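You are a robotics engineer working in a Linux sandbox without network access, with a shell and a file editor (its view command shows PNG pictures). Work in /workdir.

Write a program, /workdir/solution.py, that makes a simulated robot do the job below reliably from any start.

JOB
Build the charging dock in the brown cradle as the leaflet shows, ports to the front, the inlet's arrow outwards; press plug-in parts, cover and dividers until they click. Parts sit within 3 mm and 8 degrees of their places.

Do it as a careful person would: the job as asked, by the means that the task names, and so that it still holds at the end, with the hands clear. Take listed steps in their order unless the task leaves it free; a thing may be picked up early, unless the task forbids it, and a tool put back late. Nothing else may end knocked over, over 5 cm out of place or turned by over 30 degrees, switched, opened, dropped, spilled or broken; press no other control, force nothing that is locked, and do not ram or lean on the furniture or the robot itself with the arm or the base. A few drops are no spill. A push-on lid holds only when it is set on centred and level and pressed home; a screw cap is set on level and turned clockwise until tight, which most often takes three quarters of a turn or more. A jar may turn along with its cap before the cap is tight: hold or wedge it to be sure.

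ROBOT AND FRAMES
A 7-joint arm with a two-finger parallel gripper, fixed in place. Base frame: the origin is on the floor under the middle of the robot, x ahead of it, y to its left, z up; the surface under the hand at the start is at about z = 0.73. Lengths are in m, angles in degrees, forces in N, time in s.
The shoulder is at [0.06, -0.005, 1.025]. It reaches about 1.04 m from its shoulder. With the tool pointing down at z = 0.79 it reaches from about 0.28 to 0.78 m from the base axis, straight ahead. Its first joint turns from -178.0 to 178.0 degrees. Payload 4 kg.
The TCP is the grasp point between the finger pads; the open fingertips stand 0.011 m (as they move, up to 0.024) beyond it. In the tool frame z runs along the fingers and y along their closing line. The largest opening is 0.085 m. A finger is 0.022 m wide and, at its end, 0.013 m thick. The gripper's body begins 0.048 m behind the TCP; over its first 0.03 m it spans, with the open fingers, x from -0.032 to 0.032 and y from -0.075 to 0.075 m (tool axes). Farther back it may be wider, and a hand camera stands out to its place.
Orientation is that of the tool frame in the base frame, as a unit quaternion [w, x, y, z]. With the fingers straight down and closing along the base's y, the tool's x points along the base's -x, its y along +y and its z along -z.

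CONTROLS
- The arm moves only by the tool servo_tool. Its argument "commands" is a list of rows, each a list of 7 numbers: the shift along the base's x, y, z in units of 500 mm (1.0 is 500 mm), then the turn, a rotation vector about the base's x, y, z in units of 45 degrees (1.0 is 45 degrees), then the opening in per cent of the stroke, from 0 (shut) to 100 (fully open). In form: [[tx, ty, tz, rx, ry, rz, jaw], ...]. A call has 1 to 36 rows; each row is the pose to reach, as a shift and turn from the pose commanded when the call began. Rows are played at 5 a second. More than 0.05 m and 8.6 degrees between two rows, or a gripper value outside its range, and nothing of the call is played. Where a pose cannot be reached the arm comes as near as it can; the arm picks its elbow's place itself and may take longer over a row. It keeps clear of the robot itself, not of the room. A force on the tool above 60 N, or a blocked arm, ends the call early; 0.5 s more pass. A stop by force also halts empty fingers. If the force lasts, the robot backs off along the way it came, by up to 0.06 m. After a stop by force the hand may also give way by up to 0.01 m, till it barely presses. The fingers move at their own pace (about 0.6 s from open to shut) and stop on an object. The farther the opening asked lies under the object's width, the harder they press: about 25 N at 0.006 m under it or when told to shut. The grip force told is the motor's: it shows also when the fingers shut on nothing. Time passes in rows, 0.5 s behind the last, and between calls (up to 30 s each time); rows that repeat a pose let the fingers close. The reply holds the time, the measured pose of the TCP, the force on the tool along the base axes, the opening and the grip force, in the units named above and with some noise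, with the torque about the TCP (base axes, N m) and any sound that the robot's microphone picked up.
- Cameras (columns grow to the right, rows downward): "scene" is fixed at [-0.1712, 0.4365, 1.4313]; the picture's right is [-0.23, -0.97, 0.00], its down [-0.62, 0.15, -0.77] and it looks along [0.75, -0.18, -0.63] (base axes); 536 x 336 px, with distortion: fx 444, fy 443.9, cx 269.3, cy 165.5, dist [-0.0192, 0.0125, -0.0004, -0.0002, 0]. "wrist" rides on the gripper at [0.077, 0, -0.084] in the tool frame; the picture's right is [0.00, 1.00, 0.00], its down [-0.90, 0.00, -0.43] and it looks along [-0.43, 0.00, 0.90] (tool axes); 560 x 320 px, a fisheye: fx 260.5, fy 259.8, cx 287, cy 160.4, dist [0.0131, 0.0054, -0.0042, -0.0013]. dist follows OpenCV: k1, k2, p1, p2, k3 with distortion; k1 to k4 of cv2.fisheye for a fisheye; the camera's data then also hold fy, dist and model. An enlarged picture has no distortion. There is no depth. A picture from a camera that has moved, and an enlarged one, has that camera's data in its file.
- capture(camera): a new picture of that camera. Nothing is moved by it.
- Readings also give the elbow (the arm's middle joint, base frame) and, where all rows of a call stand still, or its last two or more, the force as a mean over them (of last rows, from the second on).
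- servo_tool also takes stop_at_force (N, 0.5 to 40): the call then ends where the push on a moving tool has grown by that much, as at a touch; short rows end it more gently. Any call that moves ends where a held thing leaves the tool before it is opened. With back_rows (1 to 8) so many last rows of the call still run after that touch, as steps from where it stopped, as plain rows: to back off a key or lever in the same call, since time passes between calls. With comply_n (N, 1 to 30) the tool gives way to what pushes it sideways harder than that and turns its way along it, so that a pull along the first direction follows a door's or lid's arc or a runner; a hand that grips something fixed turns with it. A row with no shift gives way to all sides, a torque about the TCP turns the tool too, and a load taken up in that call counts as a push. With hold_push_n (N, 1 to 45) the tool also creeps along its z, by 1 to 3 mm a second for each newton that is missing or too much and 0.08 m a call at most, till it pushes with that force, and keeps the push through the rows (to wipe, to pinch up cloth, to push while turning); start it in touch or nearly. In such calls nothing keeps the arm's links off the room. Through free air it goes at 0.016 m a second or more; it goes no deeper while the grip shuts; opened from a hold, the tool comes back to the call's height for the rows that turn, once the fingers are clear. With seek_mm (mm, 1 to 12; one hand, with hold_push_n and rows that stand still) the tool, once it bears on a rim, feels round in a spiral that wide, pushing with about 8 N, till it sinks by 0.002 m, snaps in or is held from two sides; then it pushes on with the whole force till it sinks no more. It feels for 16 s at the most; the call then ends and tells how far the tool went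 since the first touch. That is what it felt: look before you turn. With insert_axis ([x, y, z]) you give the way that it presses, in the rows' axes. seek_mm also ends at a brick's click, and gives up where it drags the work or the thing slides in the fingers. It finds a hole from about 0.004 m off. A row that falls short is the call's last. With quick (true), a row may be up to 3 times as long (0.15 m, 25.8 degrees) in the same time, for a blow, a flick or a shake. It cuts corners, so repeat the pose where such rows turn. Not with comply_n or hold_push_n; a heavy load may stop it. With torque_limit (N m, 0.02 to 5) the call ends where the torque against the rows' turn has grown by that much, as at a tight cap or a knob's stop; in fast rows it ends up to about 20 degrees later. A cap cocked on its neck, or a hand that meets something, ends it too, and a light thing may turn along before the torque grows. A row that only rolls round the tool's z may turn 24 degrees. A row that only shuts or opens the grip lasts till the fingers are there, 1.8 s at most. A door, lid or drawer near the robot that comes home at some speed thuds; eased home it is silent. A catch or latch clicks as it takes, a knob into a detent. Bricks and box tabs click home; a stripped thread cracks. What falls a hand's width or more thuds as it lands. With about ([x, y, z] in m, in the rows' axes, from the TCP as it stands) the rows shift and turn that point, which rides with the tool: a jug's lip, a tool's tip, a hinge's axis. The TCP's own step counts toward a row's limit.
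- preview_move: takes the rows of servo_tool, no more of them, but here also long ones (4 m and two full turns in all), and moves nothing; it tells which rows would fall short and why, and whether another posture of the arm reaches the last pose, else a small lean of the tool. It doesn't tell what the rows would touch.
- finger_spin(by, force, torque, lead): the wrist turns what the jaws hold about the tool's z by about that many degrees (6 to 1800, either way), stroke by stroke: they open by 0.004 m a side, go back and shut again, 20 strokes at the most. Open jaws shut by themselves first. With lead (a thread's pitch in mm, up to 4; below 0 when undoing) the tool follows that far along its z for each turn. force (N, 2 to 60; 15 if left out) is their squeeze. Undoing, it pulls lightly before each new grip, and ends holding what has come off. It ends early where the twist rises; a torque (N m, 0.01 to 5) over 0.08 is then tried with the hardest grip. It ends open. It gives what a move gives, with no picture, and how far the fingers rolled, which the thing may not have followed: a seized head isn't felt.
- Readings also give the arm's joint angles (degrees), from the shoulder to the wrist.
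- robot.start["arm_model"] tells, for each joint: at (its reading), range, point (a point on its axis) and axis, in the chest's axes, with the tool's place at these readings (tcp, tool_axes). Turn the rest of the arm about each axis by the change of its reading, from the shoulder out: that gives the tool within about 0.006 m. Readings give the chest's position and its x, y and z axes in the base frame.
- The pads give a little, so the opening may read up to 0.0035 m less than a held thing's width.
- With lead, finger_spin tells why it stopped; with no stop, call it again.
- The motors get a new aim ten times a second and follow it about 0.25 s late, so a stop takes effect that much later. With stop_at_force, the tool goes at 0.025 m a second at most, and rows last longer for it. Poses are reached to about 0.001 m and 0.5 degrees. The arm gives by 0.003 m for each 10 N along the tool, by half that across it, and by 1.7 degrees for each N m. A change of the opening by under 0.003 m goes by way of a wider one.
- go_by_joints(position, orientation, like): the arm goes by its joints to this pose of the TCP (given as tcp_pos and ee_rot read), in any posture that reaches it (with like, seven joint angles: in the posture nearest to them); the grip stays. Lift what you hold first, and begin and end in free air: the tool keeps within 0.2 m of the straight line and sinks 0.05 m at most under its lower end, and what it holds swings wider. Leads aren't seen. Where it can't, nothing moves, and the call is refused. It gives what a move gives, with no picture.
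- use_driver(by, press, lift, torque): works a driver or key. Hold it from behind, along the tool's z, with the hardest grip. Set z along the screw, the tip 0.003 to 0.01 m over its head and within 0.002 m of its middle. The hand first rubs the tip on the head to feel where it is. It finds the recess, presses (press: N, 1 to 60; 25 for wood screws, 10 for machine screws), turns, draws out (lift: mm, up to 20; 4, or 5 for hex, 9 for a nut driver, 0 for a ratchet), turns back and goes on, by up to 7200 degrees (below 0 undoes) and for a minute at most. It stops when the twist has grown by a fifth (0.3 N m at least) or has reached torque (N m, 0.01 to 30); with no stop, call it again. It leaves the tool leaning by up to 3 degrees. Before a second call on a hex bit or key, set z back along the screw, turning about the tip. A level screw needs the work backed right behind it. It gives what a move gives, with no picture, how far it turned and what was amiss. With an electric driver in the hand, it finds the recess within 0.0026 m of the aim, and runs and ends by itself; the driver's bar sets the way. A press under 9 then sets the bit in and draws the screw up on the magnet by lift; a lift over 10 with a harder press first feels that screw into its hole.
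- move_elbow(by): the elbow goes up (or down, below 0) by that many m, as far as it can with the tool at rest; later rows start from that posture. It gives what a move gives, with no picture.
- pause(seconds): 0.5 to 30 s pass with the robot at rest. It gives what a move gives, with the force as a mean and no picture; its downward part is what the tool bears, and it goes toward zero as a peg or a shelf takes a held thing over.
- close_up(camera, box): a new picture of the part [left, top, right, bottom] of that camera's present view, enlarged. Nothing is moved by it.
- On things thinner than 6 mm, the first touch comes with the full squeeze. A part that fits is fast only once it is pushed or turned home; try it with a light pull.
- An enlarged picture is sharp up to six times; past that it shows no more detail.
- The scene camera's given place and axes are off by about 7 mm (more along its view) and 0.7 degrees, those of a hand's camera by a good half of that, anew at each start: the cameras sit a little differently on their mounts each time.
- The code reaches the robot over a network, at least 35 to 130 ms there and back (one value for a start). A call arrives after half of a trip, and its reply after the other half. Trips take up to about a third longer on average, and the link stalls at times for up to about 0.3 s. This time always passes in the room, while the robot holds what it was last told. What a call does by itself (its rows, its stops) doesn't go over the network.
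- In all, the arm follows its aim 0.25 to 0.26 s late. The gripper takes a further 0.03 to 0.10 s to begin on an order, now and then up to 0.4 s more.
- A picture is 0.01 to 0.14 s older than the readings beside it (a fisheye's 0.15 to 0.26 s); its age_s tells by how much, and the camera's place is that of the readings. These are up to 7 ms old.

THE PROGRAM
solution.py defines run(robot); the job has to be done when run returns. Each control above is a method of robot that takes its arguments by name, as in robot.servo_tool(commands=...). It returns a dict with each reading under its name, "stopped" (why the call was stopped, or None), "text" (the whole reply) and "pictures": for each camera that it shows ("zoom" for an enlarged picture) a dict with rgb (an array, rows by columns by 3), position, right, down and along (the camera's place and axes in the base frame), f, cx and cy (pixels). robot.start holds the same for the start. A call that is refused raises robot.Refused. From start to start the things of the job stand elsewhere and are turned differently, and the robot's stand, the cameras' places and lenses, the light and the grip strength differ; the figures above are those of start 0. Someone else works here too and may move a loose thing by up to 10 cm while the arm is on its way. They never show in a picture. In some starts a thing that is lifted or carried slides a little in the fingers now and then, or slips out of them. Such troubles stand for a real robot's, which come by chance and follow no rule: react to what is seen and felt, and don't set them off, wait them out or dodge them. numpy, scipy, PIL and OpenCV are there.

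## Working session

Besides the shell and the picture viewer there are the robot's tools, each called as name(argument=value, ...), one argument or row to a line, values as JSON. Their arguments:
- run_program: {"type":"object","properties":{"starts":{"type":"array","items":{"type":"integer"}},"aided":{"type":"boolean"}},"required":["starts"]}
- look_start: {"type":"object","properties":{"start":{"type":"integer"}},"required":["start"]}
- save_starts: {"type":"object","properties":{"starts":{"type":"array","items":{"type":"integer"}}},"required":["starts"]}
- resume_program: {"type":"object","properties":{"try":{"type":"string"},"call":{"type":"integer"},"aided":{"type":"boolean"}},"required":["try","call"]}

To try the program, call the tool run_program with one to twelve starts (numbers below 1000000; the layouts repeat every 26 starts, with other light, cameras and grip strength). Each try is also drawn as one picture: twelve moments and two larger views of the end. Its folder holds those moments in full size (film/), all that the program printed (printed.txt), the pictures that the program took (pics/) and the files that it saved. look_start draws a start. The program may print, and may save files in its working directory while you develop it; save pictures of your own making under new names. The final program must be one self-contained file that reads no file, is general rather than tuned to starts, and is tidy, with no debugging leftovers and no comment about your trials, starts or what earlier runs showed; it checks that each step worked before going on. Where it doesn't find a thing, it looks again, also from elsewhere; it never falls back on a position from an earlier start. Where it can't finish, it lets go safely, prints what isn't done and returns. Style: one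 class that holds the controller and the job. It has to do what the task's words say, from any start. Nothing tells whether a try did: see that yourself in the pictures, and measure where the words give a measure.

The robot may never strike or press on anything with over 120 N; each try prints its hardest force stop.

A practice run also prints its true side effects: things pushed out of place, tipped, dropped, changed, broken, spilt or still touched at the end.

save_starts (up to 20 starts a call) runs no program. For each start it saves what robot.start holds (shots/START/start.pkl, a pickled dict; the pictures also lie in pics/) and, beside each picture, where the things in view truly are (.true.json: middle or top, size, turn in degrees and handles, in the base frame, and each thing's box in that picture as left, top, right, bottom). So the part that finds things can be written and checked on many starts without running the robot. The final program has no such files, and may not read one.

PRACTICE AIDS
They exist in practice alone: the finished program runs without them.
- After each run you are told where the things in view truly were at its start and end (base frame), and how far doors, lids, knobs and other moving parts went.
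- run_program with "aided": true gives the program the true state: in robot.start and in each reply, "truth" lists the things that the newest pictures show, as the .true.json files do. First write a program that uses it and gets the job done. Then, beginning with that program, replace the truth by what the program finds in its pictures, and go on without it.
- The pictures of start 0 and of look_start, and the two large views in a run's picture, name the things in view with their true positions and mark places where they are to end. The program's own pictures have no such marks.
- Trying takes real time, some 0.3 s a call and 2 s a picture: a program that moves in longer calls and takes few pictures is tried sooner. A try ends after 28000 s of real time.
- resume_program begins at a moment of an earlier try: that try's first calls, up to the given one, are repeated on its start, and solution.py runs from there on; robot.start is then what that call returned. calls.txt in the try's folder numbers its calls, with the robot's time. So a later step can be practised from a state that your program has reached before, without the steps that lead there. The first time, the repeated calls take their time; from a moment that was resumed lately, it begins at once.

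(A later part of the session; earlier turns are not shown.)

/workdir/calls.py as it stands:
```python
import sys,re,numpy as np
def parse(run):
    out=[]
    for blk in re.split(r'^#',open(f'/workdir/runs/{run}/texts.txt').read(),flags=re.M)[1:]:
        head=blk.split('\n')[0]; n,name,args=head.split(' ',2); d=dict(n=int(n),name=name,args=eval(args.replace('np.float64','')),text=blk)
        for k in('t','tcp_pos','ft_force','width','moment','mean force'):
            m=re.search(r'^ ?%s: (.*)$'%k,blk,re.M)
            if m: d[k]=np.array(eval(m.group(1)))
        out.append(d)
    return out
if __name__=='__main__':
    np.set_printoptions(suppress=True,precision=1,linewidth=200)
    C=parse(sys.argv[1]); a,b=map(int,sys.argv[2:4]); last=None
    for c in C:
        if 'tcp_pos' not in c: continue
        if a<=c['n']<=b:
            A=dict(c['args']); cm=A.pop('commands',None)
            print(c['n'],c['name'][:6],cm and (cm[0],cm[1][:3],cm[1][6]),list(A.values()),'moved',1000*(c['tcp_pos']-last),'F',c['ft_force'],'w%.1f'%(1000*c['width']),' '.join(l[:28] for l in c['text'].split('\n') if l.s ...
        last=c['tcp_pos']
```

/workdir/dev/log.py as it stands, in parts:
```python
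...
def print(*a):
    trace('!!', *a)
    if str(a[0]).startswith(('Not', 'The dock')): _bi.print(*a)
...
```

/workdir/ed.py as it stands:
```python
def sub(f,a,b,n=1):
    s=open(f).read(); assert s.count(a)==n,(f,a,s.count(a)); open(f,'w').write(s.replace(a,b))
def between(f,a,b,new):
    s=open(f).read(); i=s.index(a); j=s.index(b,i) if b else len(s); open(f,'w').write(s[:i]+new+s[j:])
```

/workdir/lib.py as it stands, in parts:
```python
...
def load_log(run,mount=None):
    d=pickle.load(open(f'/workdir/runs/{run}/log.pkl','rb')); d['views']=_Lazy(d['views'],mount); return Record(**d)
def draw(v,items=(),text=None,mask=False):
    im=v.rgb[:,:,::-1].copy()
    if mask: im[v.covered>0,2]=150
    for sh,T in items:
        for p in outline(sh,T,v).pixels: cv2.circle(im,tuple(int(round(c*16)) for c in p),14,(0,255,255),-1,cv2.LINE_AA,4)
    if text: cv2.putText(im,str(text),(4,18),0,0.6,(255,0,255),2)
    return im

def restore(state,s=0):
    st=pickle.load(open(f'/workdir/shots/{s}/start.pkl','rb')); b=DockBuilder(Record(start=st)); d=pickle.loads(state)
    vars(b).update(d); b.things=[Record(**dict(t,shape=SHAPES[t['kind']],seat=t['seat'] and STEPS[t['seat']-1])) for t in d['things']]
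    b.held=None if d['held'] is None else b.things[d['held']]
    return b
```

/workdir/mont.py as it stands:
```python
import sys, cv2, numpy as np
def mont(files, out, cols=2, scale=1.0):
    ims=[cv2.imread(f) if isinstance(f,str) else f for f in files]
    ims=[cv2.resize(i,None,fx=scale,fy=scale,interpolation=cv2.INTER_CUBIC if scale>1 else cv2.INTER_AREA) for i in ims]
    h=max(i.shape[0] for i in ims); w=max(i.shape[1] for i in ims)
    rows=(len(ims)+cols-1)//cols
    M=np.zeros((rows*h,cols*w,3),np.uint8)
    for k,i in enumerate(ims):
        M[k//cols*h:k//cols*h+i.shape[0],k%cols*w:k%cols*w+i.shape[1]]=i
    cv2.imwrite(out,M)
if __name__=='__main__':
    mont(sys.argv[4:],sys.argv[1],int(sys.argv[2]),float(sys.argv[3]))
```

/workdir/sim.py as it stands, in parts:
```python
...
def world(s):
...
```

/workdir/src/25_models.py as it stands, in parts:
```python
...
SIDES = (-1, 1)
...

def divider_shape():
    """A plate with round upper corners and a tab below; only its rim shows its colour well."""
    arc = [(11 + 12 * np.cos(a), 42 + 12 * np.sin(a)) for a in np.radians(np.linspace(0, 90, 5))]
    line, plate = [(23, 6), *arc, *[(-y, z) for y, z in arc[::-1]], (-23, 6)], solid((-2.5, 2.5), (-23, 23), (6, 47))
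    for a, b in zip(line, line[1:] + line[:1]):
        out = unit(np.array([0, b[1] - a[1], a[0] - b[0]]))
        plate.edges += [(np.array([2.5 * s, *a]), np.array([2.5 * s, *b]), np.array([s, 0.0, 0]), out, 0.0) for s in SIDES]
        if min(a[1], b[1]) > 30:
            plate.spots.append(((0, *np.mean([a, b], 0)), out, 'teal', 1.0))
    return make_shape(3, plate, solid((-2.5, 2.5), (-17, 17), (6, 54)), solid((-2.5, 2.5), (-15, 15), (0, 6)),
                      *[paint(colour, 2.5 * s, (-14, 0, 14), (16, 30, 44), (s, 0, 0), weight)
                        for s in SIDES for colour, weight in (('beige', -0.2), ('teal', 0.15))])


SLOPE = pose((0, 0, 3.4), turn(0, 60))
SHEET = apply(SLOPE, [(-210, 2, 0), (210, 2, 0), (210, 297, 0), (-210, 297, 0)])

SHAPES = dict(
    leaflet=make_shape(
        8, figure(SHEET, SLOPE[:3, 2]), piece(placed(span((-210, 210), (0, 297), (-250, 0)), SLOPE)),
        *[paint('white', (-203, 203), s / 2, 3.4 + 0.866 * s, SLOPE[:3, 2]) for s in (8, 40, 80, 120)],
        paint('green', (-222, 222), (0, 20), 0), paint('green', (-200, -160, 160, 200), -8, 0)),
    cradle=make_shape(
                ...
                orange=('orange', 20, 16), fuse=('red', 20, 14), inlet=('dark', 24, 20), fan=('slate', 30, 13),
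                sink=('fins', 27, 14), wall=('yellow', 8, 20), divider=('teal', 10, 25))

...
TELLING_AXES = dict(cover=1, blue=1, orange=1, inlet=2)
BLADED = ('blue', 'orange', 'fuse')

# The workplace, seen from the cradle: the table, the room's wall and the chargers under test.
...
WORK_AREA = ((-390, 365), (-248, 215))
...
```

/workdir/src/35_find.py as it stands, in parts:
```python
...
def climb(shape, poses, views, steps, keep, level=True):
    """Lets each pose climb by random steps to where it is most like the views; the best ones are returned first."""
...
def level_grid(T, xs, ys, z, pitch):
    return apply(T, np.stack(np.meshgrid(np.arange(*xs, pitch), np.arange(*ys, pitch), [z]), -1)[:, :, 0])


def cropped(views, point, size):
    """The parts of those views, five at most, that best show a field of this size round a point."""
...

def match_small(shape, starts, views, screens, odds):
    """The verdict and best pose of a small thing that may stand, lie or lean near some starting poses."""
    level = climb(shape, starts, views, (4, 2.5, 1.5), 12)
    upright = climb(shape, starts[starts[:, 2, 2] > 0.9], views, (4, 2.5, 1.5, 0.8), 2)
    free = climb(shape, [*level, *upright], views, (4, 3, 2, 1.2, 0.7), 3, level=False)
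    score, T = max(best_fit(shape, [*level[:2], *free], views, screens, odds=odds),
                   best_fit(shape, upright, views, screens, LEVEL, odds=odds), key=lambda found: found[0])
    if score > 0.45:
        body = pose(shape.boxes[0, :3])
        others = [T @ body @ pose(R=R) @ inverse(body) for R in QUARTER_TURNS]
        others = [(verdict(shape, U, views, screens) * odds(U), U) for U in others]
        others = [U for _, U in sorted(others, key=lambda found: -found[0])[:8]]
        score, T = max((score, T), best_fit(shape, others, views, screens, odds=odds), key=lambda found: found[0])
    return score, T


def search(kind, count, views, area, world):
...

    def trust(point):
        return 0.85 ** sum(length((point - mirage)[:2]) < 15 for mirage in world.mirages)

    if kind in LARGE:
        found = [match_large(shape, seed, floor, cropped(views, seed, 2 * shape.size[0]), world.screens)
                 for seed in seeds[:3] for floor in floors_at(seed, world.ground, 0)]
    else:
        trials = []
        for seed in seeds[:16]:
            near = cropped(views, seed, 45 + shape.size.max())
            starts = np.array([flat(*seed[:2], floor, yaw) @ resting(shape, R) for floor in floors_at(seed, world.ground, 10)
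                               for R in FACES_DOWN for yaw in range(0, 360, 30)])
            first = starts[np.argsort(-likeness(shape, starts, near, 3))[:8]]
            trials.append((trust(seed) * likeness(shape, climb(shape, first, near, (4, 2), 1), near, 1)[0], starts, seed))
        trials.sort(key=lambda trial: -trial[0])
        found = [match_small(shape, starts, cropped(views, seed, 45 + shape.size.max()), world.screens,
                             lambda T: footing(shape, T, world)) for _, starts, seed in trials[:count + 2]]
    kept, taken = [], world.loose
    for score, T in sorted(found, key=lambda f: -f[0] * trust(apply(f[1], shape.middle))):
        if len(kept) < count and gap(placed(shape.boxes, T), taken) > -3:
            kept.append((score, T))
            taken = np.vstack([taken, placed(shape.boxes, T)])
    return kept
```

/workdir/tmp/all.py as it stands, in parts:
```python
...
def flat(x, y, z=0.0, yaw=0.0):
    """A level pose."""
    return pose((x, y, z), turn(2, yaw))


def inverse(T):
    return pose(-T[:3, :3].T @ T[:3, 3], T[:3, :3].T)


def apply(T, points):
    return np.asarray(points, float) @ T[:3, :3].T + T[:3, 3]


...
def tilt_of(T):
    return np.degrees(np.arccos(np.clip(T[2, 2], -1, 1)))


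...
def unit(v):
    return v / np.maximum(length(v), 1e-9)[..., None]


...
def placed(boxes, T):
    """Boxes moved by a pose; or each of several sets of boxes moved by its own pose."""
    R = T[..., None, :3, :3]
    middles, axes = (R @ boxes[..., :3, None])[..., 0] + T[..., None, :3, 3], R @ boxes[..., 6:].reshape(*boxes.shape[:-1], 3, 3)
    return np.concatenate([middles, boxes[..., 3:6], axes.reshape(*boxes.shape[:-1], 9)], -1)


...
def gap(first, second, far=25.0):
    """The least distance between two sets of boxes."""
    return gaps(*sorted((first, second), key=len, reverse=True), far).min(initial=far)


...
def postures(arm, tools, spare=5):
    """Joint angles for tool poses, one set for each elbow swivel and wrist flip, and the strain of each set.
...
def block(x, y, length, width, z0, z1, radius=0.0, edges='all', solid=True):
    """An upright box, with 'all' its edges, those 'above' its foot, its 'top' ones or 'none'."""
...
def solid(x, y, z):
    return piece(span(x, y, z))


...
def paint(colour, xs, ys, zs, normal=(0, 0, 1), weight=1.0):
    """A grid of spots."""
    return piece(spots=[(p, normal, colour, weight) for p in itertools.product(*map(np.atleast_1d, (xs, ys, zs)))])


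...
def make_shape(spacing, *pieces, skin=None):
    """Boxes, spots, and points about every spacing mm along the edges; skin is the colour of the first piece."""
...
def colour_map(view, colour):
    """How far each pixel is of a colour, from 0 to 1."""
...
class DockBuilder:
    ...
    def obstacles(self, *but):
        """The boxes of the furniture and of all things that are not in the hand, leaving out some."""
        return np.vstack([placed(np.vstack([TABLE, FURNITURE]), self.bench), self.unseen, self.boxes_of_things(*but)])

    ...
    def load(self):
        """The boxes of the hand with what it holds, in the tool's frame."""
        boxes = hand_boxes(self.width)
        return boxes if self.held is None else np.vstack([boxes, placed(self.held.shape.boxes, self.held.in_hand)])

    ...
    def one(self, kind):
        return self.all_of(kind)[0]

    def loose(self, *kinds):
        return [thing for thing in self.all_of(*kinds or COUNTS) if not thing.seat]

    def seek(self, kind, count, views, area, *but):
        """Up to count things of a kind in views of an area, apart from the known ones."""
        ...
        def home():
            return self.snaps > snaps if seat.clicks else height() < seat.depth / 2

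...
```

```bash
cd /workdir; cat > t36.py <<'E'
from lib import *
run=sys.argv[1]; s=int(run.split('start')[1]); d=load_log(run)
if sys.argv[2]=='last':
    b=restore(d.views.L[-1]['state'],s)
else: b=restore(d.states[int(sys.argv[2])],s)
Bi=inverse(b.bench)
print('joints',b.joints,'tool',apply(Bi,b.tool[:3,3]).round(),(Bi@b.tool)[:3,2].round(2),'held',b.held and b.held.kind,'gap now %.1f'%gap(placed(b.load(),b.tool),b.obstacles(),60))
print('home',apply(Bi,b.home[:3,3]).round(),'gap home %.1f'%gap(placed(b.load(),b.home),b.obstacles(),60),postures(b.arm,[b.home],0)[1].min())
for t in b.things:
    if t.pose is not None and t is not b.held:
        g=gap(placed(b.load(),b.tool),placed(t.shape.boxes,t.pose),60)
        if g<40: print(t.kind,'%.1f'%g)
E
python3 t36.py 023_start10 1237; python3 t36.py 023_start6 last; python3 t36.py 023_start11 last; tail -22 runs/023_start10/trace.txt | cut -c1-120 | head -8; python3 calls.py 023_start10 1230 1260
```

```text
joints [  39.7   72.1    3.    32.3  123.5 -103.8  -64. ] tool [-229.  -27.  190.] [-0.82 -0.28 -0.5 ] held blue gap now 60.0
home [ 161. -253.  338.] gap home 60.0 0.3761771244392979
joints [52.1 54.8 -1.4 49.9  1.2 75.2 -8.3] tool [ 65.  -1. 148.] [ 0.  0. -1.] held None gap now 21.3
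home [-209. -486.  314.] gap home 60.0 inf
divider 21.3
divider 25.3
joints [ 52.6  58.2   2.2  38.9 -10.5  85.9 -70.2] tool [ 26.   1. 172.] [-0.14 -0.07 -0.99] held None gap now 43.3
home [-254. -362.  280.] gap home 60.0 inf
2526 !! Trouble: there is no clear way for the arm
2526 === step 11 blue call 1235 real 4117
2555 !! Trouble: there is no clear way for the arm
2555 === step 11 blue call 1237 real 4195
2590 !! Trouble: there is no clear way for the arm
2590 === step 11 blue call 1239 real 4276
2624 !! Trouble: there is no clear way for the arm
2624 === step 11 blue call 1241 real 4368
1230 servo_ (1, [0.0, 0.0, 0.0], 0.0) [] moved [ 0.  -0.1 -0.1] F [-0.8  0.  -0.4] w18.0 
1231 pause None [0.5] moved [0. 0. 0.] F [-0.9  0.4  0.7] w18.0 
1233 servo_ (5, [0.0, 0.0, 18.0], 0.0) [12] moved [ 1.1 -0.8 18.2] F [-0.2  0.2 -0.7] w18.0 
1234 servo_ (4, [0.0, 0.0, 27.0], 0.0) [] moved [-0.3  0.6 26.3] F [-0.1  0.2  0.8] w18.0 
1235 servo_ (6, [0.0, 0.0, 60.0], 0.0) [10] moved [ 0.2  0.5 60.5] F [-0.5  0.1 -0.1] w18.0 
1236 pause None [0.5] moved [ 0.1 -0.1 -0.4] F [-0.5 -0.9  0.1] w18.0 
1237 servo_ (6, [0.0, 0.0, 60.0], 0.0) [10] moved [-2.1  0.  60.9] F [-0.2  0.6  0.5] w18.0 
1238 pause None [0.5] moved [ 0.1 -0.1 -0.3] F [-0.2  0.1  0. ] w18.0 
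1239 servo_ (6, [0.0, 0.0, 60.0], 0.0) [10] moved [ 1.9 -1.1 59.6] F [0.4 1.  0.2] w18.0 
1240 pause None [0.5] moved [-0.2  0.2  0. ] F [0.8 0.2 0.1] w18.0 
1241 servo_ (6, [0.0, 0.0, 60.0], 0.0) [10] moved [-0.3  0.7 60. ] F [ 0.3  0.3 -0.5] w18.0 
1242 pause None [0.5] moved [ 0.1 -0.1 -0.2] F [ 0.4 -0.3 -0.2] w18.0 
1243 servo_ (6, [0.0, 0.0, 60.0], 0.0) [10] moved [-0.6  0.1 30.7] F [-1.  -0.6 -0.3] w18.0 
1244 pause None [0.5] moved [ 0.4  0.2 -0.4] F [ 0.  -0.2 -0.1] w18.0 
1245 pause None [0.5] moved [0.1 0.  0. ] F [ 1.  -0.9  0.6] w18.0 
1246 pause None [0.5] moved [-0.1  0.   0. ] F [ 0.5 -0.3  0.3] w18.0 
1247 pause None [0.5] moved [0. 0. 0.] F [-0.3  0.5  0.6] w18.0 
1248 pause None [0.5] moved [0. 0. 0.] F [-0.6  0.4 -0.9] w18.0 
1249 pause None [0.5] moved [0. 0. 0.] F [-0.7 -0.3 -0.1] w18.0 
```

```bash
cd /workdir; cat > t37.py <<'E'
from lib import *
for s in (4,6,7,8,9,10,11,13):
    run='023_start%d'%s; d=load_log(run); last=None; print('##',s)
    B=[T for k,T,_ in d.views.L[-1]['things'] if k=='cradle'][0]; Bi=inverse(B)
    for i,l in enumerate(d.views.L):
        ps=[(*apply(Bi,np.array(x['centre'])*1000).round().tolist()[:2],x['tilt']) for x in l['truth'] or () if 'divider' in x['name']]
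        ps=sorted(p for p in ps if p[1]<-60 and p[0]<-85)
        if ps and (last is None or np.abs(np.subtract(ps[0],last)).max()>1.5): print(i,round(l['t']),ps[0],end='; '); last=ps[0]
    print()
E
python3 t37.py
```

```text
## 4
0 5 (-110.0, -101.0, 0); 
## 6
0 5 (-110.0, -101.0, 0); 70 701 (-115.0, -102.0, 0); 
## 7
0 5 (-132.0, -107.0, 0); 
## 8
0 5 (-110.0, -101.0, 0); 
## 9
0 6 (-91.0, -101.0, 0); 
## 10
0 5 (-110.0, -101.0, 0); 
## 11
0 4 (-109.0, -101.0, 0); 132 1111 (-109.0, -104.0, 0); 193 1744 (-107.0, -106.0, 0); 
## 13
0 5 (-110.0, -100.0, 0); 86 823 (-103.0, -106.0, 0); 119 1231 (-104.0, -108.0, 0); 186 1716 (-103.0, -110.0, 0); 
```

```bash
cd /workdir; awk '$1>=630 && $1<=702' runs/023_start6/trace.txt | cut -c1-150; echo; awk '$1>=765 && $1<=825' runs/023_start13/trace.txt | cut -c1-150; echo; awk '$1>=1060 && $1<=1115' runs/023_start11/trace.txt | cut -c1-150;  awk '$1>=1709 && $1<=1760' runs/023_start11/trace.txt | cut -c1-150
```

```text
 636 hover blue verdict 0.93 change (0.1 -0.1 0.1 | -0.6 0.3 0.0) view 67
 642 gripped blue width 17.9 for 18.0 off (-0.3 -0.2 -0.1 | 0.1 -0.2 0.1)
 655 !! The arm refused a way: it found no way there; nothing moved
 655 refused [ 67.3  46.7  -0.3  92.  -27.9  -5.7 -26.8] [  96.   51.    0.  135.  -48. -112.  -20.] [ 225.  514. 1074.]
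 665 hold blue 0.01 -> 0.70 (1.2 -0.0 1.3 | 0.0 2.1 -0.0) view 68 69 true [0.6 0.  2.9] tilt 2 SLID
 665 refit tray (-0.2 0.1 0.0 | 0.0 -0.0 -0.0) 0.69
 668   #351 servo stop4 at [-0.2 -0.3  6.4] F 1 w 17.9 touch 
 670   #352 servo hold8 seek3 at [-7.8 -0.   0.4] F 2 w 17.9 it sank and bears again, or is held from two sides; the commanded pose 
 680 put blue (5.1 5.0 0.9 | -1.2 0.3 -0.9)

 767 hover blue verdict 0.89 change (-0.0 -0.2 0.2 | 0.2 0.2 -0.0) view 83
 773 gripped blue width 18.5 for 18.0 off (-0.1 -0.1 -0.2 | 0.2 -0.1 -0.2)
 788 hold blue 0.64 -> 0.75 (0.2 -0.1 -0.3 | 0.1 -1.0 -0.1) view 84 85 true [ 0.8 -1.   0.1] tilt 1
 788 refit tray (0.1 -0.3 -0.0 | -0.0 0.0 0.0) 0.86
 792   #424 servo stop4 at [-0.4 -0.4  5.7] F 1 w 17.8 touch 
 793   #425 servo hold8 seek3 at [ 0.4 -7.1 -0.3] F 8 w 17.8  
 810 put blue (-6.4 4.3 -0.1 | -0.7 -0.2 -4.4)

1060 hover fuse verdict 0.91 change (0.0 0.2 0.6 | 0.3 0.4 0.0) view 129
1066 gripped fuse width 21.9 for 22.0 off (0.0 0.4 -0.7 | 0.2 -0.2 0.3)
1080 hold fuse 0.72 -> 0.82 (-0.2 -0.0 -0.1 | 0.1 -1.0 -0.1) view 130 131 true [-0.3  0.1  0.7] tilt 0
1080 refit tray (0.2 0.6 -0.0 | -0.0 -0.0 0.1) 0.86
1083   #576 servo stop4 at [-1.1 -1.1  5.8] F 1 w 21.9 touch 
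1085   #577 servo hold8 seek3 at [-3.  -2.7 -0.2] F 13 w 21.9  
1102 put fuse (0.7 -3.6 -0.0 | 0.7 -0.2 -2.9)
1709 after cover (0.5 -0.3 0.0 | 0.0 -0.0 -0.1) 0.90 0.93 lead 0.00 view 188
1709 === step 14 divider call 903 real 2609
1722 inspect divider 0.81 lead 0.00
1722 plan divider > cover  cost 1.4 w 5.0 margins [6. 6.] tilts 2 0
1731 hover divider verdict 0.84 change (0.2 0.1 0.0 | 0.0 -0.4 -0.6) view 191
1736 gripped divider width 5.3 for 5.0 off (0.0 0.7 -0.1 | -0.1 0.1 -0.0)
1744 hold divider 0.42 -> 0.68 (-0.1 -0.1 -0.0 | 0.2 -0.3 -0.4) view 192 193 true None
1744 refit cover (-0.2 -0.2 0.0 | 0.0 0.0 0.1) 0.92
1747   #928 servo stop4 at [ 0.  -0.2  1. ] F 2 w 5.3 touch 
1750   #929 servo stop10 at [0.5 0.4 0.9] F 2 w 5.0 touch 
1759   #934 servo hold16 seek4 at [-1.3 -2.3  1. ] F 11 w 5.4  
```

```bash
cd /workdir; awk '$1>=1744 && $1<=1800' runs/023_start11/trace.txt | cut -c1-150; python3 calls.py 023_start11 924 945; awk '$1>=2700 && $1<=2740' runs/023_start7/trace.txt | cut -c1-150; awk '$1>=3140 && $1<=3160' runs/023_start7/trace.txt | cut -c1-150;  grep -h "seek" runs/023_start*/trace.txt | wc -l; grep -h "hold16\|seek4" runs/023_start*/trace.txt | cut -c1-120
```

```text
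1744 hold divider 0.42 -> 0.68 (-0.1 -0.1 -0.0 | 0.2 -0.3 -0.4) view 192 193 true None
1744 refit cover (-0.2 -0.2 0.0 | 0.0 0.0 0.1) 0.92
1747   #928 servo stop4 at [ 0.  -0.2  1. ] F 2 w 5.3 touch 
1750   #929 servo stop10 at [0.5 0.4 0.9] F 2 w 5.0 touch 
1759   #934 servo hold16 seek4 at [-1.3 -2.3  1. ] F 11 w 5.4  
1779 hold divider 0.40 -> 0.68 (-0.1 -0.1 -0.0 | 0.3 -0.4 -0.4) view 192 194 true None
1779 refit cover (0.4 -1.2 -0.0 | 0.0 0.0 0.1) 0.90
1782   #940 servo stop4 at [0.8 0.5 1. ] F 2 w 5.4 touch snap 
1785 put divider (-0.0 -1.1 1.0 | -0.2 -0.2 -0.2)
1789 after divider (0.1 -0.1 0.0 | 0.0 0.0 0.1) 0.86 0.84 lead -0.00 view 195
1789 === step 15 divider call 945 real 2775
924 pause None [0.5] moved [ 0.1  0.  -0.6] F [1.1 0.3 0.5] w5.3 
926 servo_ (3, [-0.3, -0.1, -8.0], 0.0) [] moved [-0.3 -0.2 -8.9] F [-0.1  0.6 -0.6] w5.3 
927 servo_ (5, [0.0, 0.0, -16.0], 0.0) [4] moved [ -0.5  -0.5 -14.4] F [-0.2  0.2  0.3] w5.3 
928 servo_ (11, [0.0, 0.0, -15.7], 0.0) [4] moved [ 0.1  0.6 -9.3] F [-1.3 -0.1  0.8] w5.3 stopped in row 9: the force 
929 servo_ (7, [0.0, 0.0, -8.5], 0.0) [10] moved [ 0.5  0.6 -0.1] F [-0.5 -0.8  1.3] w5.0 stopped in row 7: the force 
930 servo_ (8, [0.0, 0.0, -10.5], 0.0) [16] moved [-0.2  0.9 -0.2] F [-1.6 -4.2 14.6] w5.0 
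931 servo_ (2, [0.0, 0.0, 0.0], 0.0) [] moved [0.  0.1 0. ] F [-0.2 -3.5 14.1] w5.0 
932 servo_ (10, [0.0, 0.0, -13.1], 0.0) [24] moved [ 0.1  0.2 -0.2] F [-3.7 -8.8 31. ] w5.0 
933 servo_ (5, [0.0, 0.0, 12.9], 0.0) [] moved [-0.1 -0.2  0.2] F [ 0.4 -1.8 12.9] w5.0 
934 servo_ (3, [0.0, 0.0, 0.0], 0.0) [16, 4, [0, 0, -1]] moved [-1.6 -3.7  0.3] F [4.5 6.6 7.3] w5.4 
935 servo_ (8, [0.0, 0.0, 33.5], 0.0) [] moved [-2.8 -5.2 25.6] F [-0.5 -0.5  0.3] w5.4 
936 pause None [0.5] moved [ 0.   0.  -0.2] F [-0.4  1.8 -0.2] w5.4 
938 servo_ (2, [3.4, 6.3, -0.6], 0.0) [] moved [ 3.2  6.3 -0.5] F [-0.3 -0.2 -0.3] w5.4 
939 servo_ (5, [0.0, 0.0, -16.0], 0.0) [4] moved [  0.1  -0.1 -15.3] F [ 0.4  0.3 -0.6] w5.4 
940 servo_ (12, [0.0, 0.0, -16.0], 0.0) [4] moved [ 0.9  0.6 -9.6] F [-0.9  1.8  0.8] w5.4 heard: snap stopped in row 10: the force
941 servo_ (1, [0.0, 0.0, 0.0], 17.3) [] moved [-0.1 -0.5 -0.1] F [-0.3 -0.6 -1.1] w16.8 
942 servo_ (5, [-0.0, 0.0, 28.0], 17.3) [] moved [-0.4 -0.1 27.5] F [-0.7 -0.4 -0.4] w16.8 
943 servo_ (3, [0.0, 0.0, 18.0], 17.3) [] moved [ 0.9  0.  17.6] F [ 0.   0.6 -0.2] w16.8 
944 pause None [0.5] moved [-0.1 -0.1 -0.2] F [1.  0.4 0.2] w16.8 
2708 hold blue 0.10 -> 0.43 (-0.5 0.0 -0.3 | 0.0 0.3 -0.0) view 241 242 true [-3.9  0.1  1.4] tilt 5 SLID
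2708 refit tray (0.1 0.1 0.0 | 0.0 -0.0 -0.1) 0.85
2711   #1399 servo stop4 at [-0.5  0.4  9.4] F 1 w 17.9 touch 
2712   #1400 servo hold8 seek3 at [-0.3  1.5  3.7] F 1 w 17.9 it sank and bears again, or is held from two sides; the commanded pose 
2717   #1401 servo stop7 at [-0.3  1.4  3.7] F 1 w 17.9 touch 
2719   #1402 servo hold8 seek4 at [-2.4 -4.2  1.8] F 13 w 17.9  
2736   #1403 servo stop6 at [-2.9 -4.5  1.8] F 1 w 17.9 touch 
2737 put blue (2.0 3.1 2.6 | -2.3 0.7 -1.4)
3145 hold divider 0.58 -> 0.67 (-0.0 0.1 0.0 | 0.1 0.1 0.2) view 280 281 true [0.1 0.2 8.2] tilt 0 SLID
3145 refit cover (0.1 -0.1 0.0 | -0.0 0.0 0.0) 0.83
3148   #1625 servo stop4 at [-0.2  0.7  9.2] F 1 w 4.8 touch snap 
3149 put divider (0.1 -0.6 9.2 | 0.1 0.1 0.3)
3154 after divider (-0.2 0.0 -0.0 | 0.0 0.0 0.2) 0.83 0.80 lead 0.00 view 282
3154 === step 15 divider call 1630 real 5150
22
1759   #934 servo hold16 seek4 at [-1.3 -2.3  1. ] F 11 w 5.4  
2719   #1402 servo hold8 seek4 at [-2.4 -4.2  1.8] F 13 w 17.9  
```

```bash
cd /workdir; cat > t38.py <<'E'
from lib import *
ims=[]
for run,ns in (('023_start11',(201,203,204,205)),('023_start13',(186,188,212,214)),('023_start4',(191,193,194,196))):
    d=load_log(run)
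    for n in ns:
        v=d.views[n]; m=colour_map(v,'teal'); im=v.rgb[:,:,::-1].copy(); im[m>0.5]=(im[m>0.5]*0.5+np.array([0,0,127])).astype(np.uint8); ims.append(im)
mont(ims,'tmp/a.png',4,0.55)
E
python3 t38.py
```

```text
(no output)
```

View /workdir/tmp/a.png

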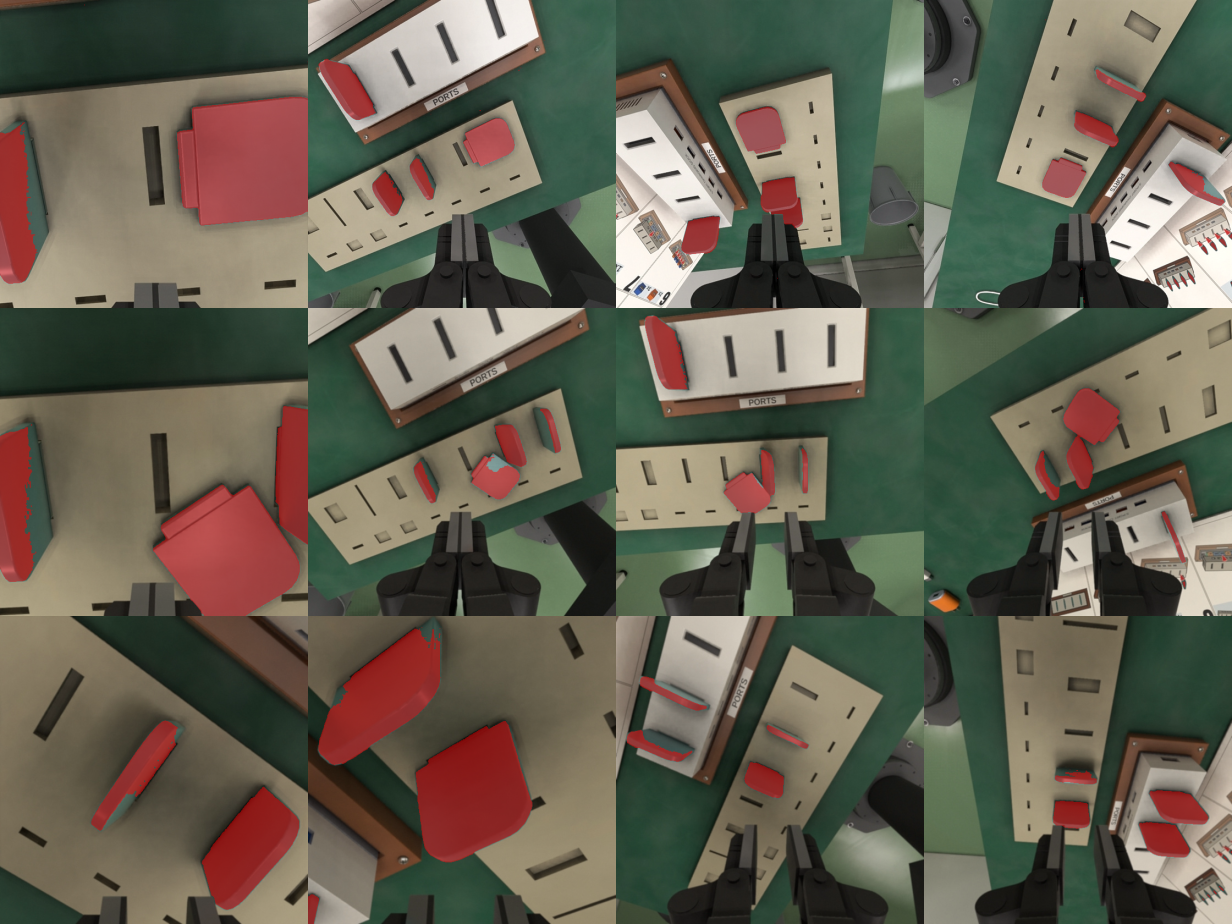

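```bash
cd /workdir; python3 - <<'E'
from ed import *
between('src/25_models.py','def divider_shape():','SLOPE =','''def divider_shape():
    """A plate with round upper corners and a tab below."""
    arc = [(11 + 12 * np.cos(a), 42 + 12 * np.sin(a)) for a in np.radians(np.linspace(0, 90, 5))]
    line, plate = [(23, 6), *arc, *[(-y, z) for y, z in arc[::-1]], (-23, 6)], solid((-2.5, 2.5), (-23, 23), (6, 47))
    for a, b in zip(line, line[1:] + line[:1]):
        out = unit(np.array([0, b[1] - a[1], a[0] - b[0]]))
        plate.edges += [(np.array([2.5 * s, *a]), np.array([2.5 * s, *b]), np.array([s, 0.0, 0]), out, 0.0) for s in SIDES]
        if min(a[1], b[1]) > 30:
            plate.spots.append(((0, *np.mean([a, b], 0)), out, 'teal', 1.0))
    faces = [part for s in SIDES for part in (paint('teal', 2.5 * s, (-19, 0, 19), (10, 28, 46), (s, 0, 0), 0.5),
                                              paint('teal', 2.5 * s, (-10, 10), 3, (s, 0, 0), 0.5),
                                              paint('teal', 0, (-20, 20), 1, (s, 0, 0), -1))]
    return make_shape(3, plate, solid((-2.5, 2.5), (-17, 17), (6, 54)), block(0, 0, 4.5, 30, 0, 6), *faces, skin='teal')


''')
sub('src/25_models.py',"wall=('yellow', 8, 20), divider=('teal', 10, 25))","wall=('yellow', 14, 35), divider=('teal', 18, 45))")
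sub('src/25_models.py',"BLADED = ('blue', 'orange', 'fuse')","BLADED = ('blue', 'orange', 'fuse')\nPLATES = ('wall', 'divider')")
between('src/35_find.py','def match_small(','    score, T = max(best_fit','''def match_small(shape, starts, views, screens, odds):
    """The verdict and best pose of a small thing that may stand, lie or lean near some starting poses."""
    wide = (7, 5) * int(shape.size.max() > 40)
    level = climb(shape, starts, views, (*wide, 4, 2.5, 1.5), 12)
    upright = climb(shape, starts[starts[:, 2, 2] > 0.9], views, (*wide, 4, 2.5, 1.5, 0.8), 2)
    free = climb(shape, [*level, *upright], views, (*wide[1:], 4, 3, 2, 1.2, 0.7), 3, level=False)
''')
sub('src/35_find.py',"near = cropped(views, seed, 45 + shape.size.max())","near = cropped(views, seed, field)")
sub('src/35_find.py',"cropped(views, seed, 45 + shape.size.max()), world.screens,","cropped(views, seed, field), world.screens,")
sub('src/35_find.py',"        trials = []\n","        trials, field = [], 30 + 1.7 * shape.size.max()\n")
E
cat > t39.py <<'E'
from lib import *
cases=[('023_start11',(201,202),1),('023_start11',(203,204,205),3),('023_start11',range(206,218),3),('023_start13',(186,187),1),('023_start13',(188,189,190)[:2],4),('023_start13',(212,213,214),3),('023_start13',(138,139),1),('023_start13',(140,141,142),4),('023_start13',range(143,155),4),('023_start4',(191,192),1),('023_start4',(194,195,196),2),('023_start4',range(197,209),2)]
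ims=[]
for run,ns,count in cases:
    d=load_log(run); s=int(run.split('start')[1]); views=[d.views[n] for n in ns]; l=views[0].log
    b=restore(l['state'],s); Bi=inverse(b.bench)
    if s==13: b.one('tray').pose=[T for k,T,_ in d.views.L[200]['things'] if k=='tray'][0]
    if count==1:
        th=min([t for t in b.loose('divider') if t.pose is not None],key=lambda t:np.linalg.norm(apply(t.pose,t.shape.middle)-l['point'])); th.pose=None; r=38
    else:
        for t in b.loose('divider'): t.pose=None
        r=160
    b.mirages={}; t0=time.time()
    area=level_grid(flat(*l['point'][:2],730),(-r,r),(-r,r),0,3) if len(views)<5 else level_grid(b.bench,*WORK_AREA,0,3)
    f=b.seek('divider',count,views,area)
    print(run[4:],list(ns)[0],len(views),'%.0fs'%(time.time()-t0),*['| %.2f %s t%.0f'%(sc,apply(Bi,apply(T,SHAPES['divider'].middle)).round(),tilt_of(T)) for sc,T in f])
    v=views[0] if len(views)<5 else views[3]
    ims.append(draw(v,[(SHAPES['divider'],T) for sc,T in f],ns[0]))
mont(ims,'tmp/a.png',4,0.55)
E
python3 t39.py
```

```text
start11 201 2 2s | 0.85 [  23. -106.   16.] t89
start11 203 3 5s | 0.82 [  23. -106.   16.] t90 | 0.68 [ -60. -105.   39.] t1
start11 206 12 8s | 0.82 [  23. -106.   16.] t90 | 0.73 [ -61. -106.   40.] t179
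start13 186 2 2s | 0.74 [ -32. -147.   16.] t91
start13 188 2 4s | 0.80 [ -32. -147.   15.] t89 | 0.69 [-103. -110.   33.] t0
start13 212 3 6s | 0.76 [ -32. -146.   17.] t91 | 0.69 [  39. -113.   36.] t3
start13 138 2 3s | 0.83 [-104. -108.   35.] t0
start13 140 3 4s | 0.81 [  39. -112.   32.] t1 | 0.70 [-104. -108.   41.] t179
start13 143 12 16s | 0.87 [ -57. -109.   35.] t0 | 0.84 [  37. -112.   34.] t1 | 0.83 [ -10. -111.   34.] t1 | 0.68 [-104. -108.   35.] t1
start4 191 2 2s | 0.62 [ -71. -103.   40.] t170
start4 194 3 5s | 0.75 [ -68. -102.   35.] t16 | 0.61 [ -16. -100.   41.] t177
start4 197 12 9s | 0.85 [ -69. -101.   34.] t14 | 0.61 [ -16. -101.   41.] t179
```

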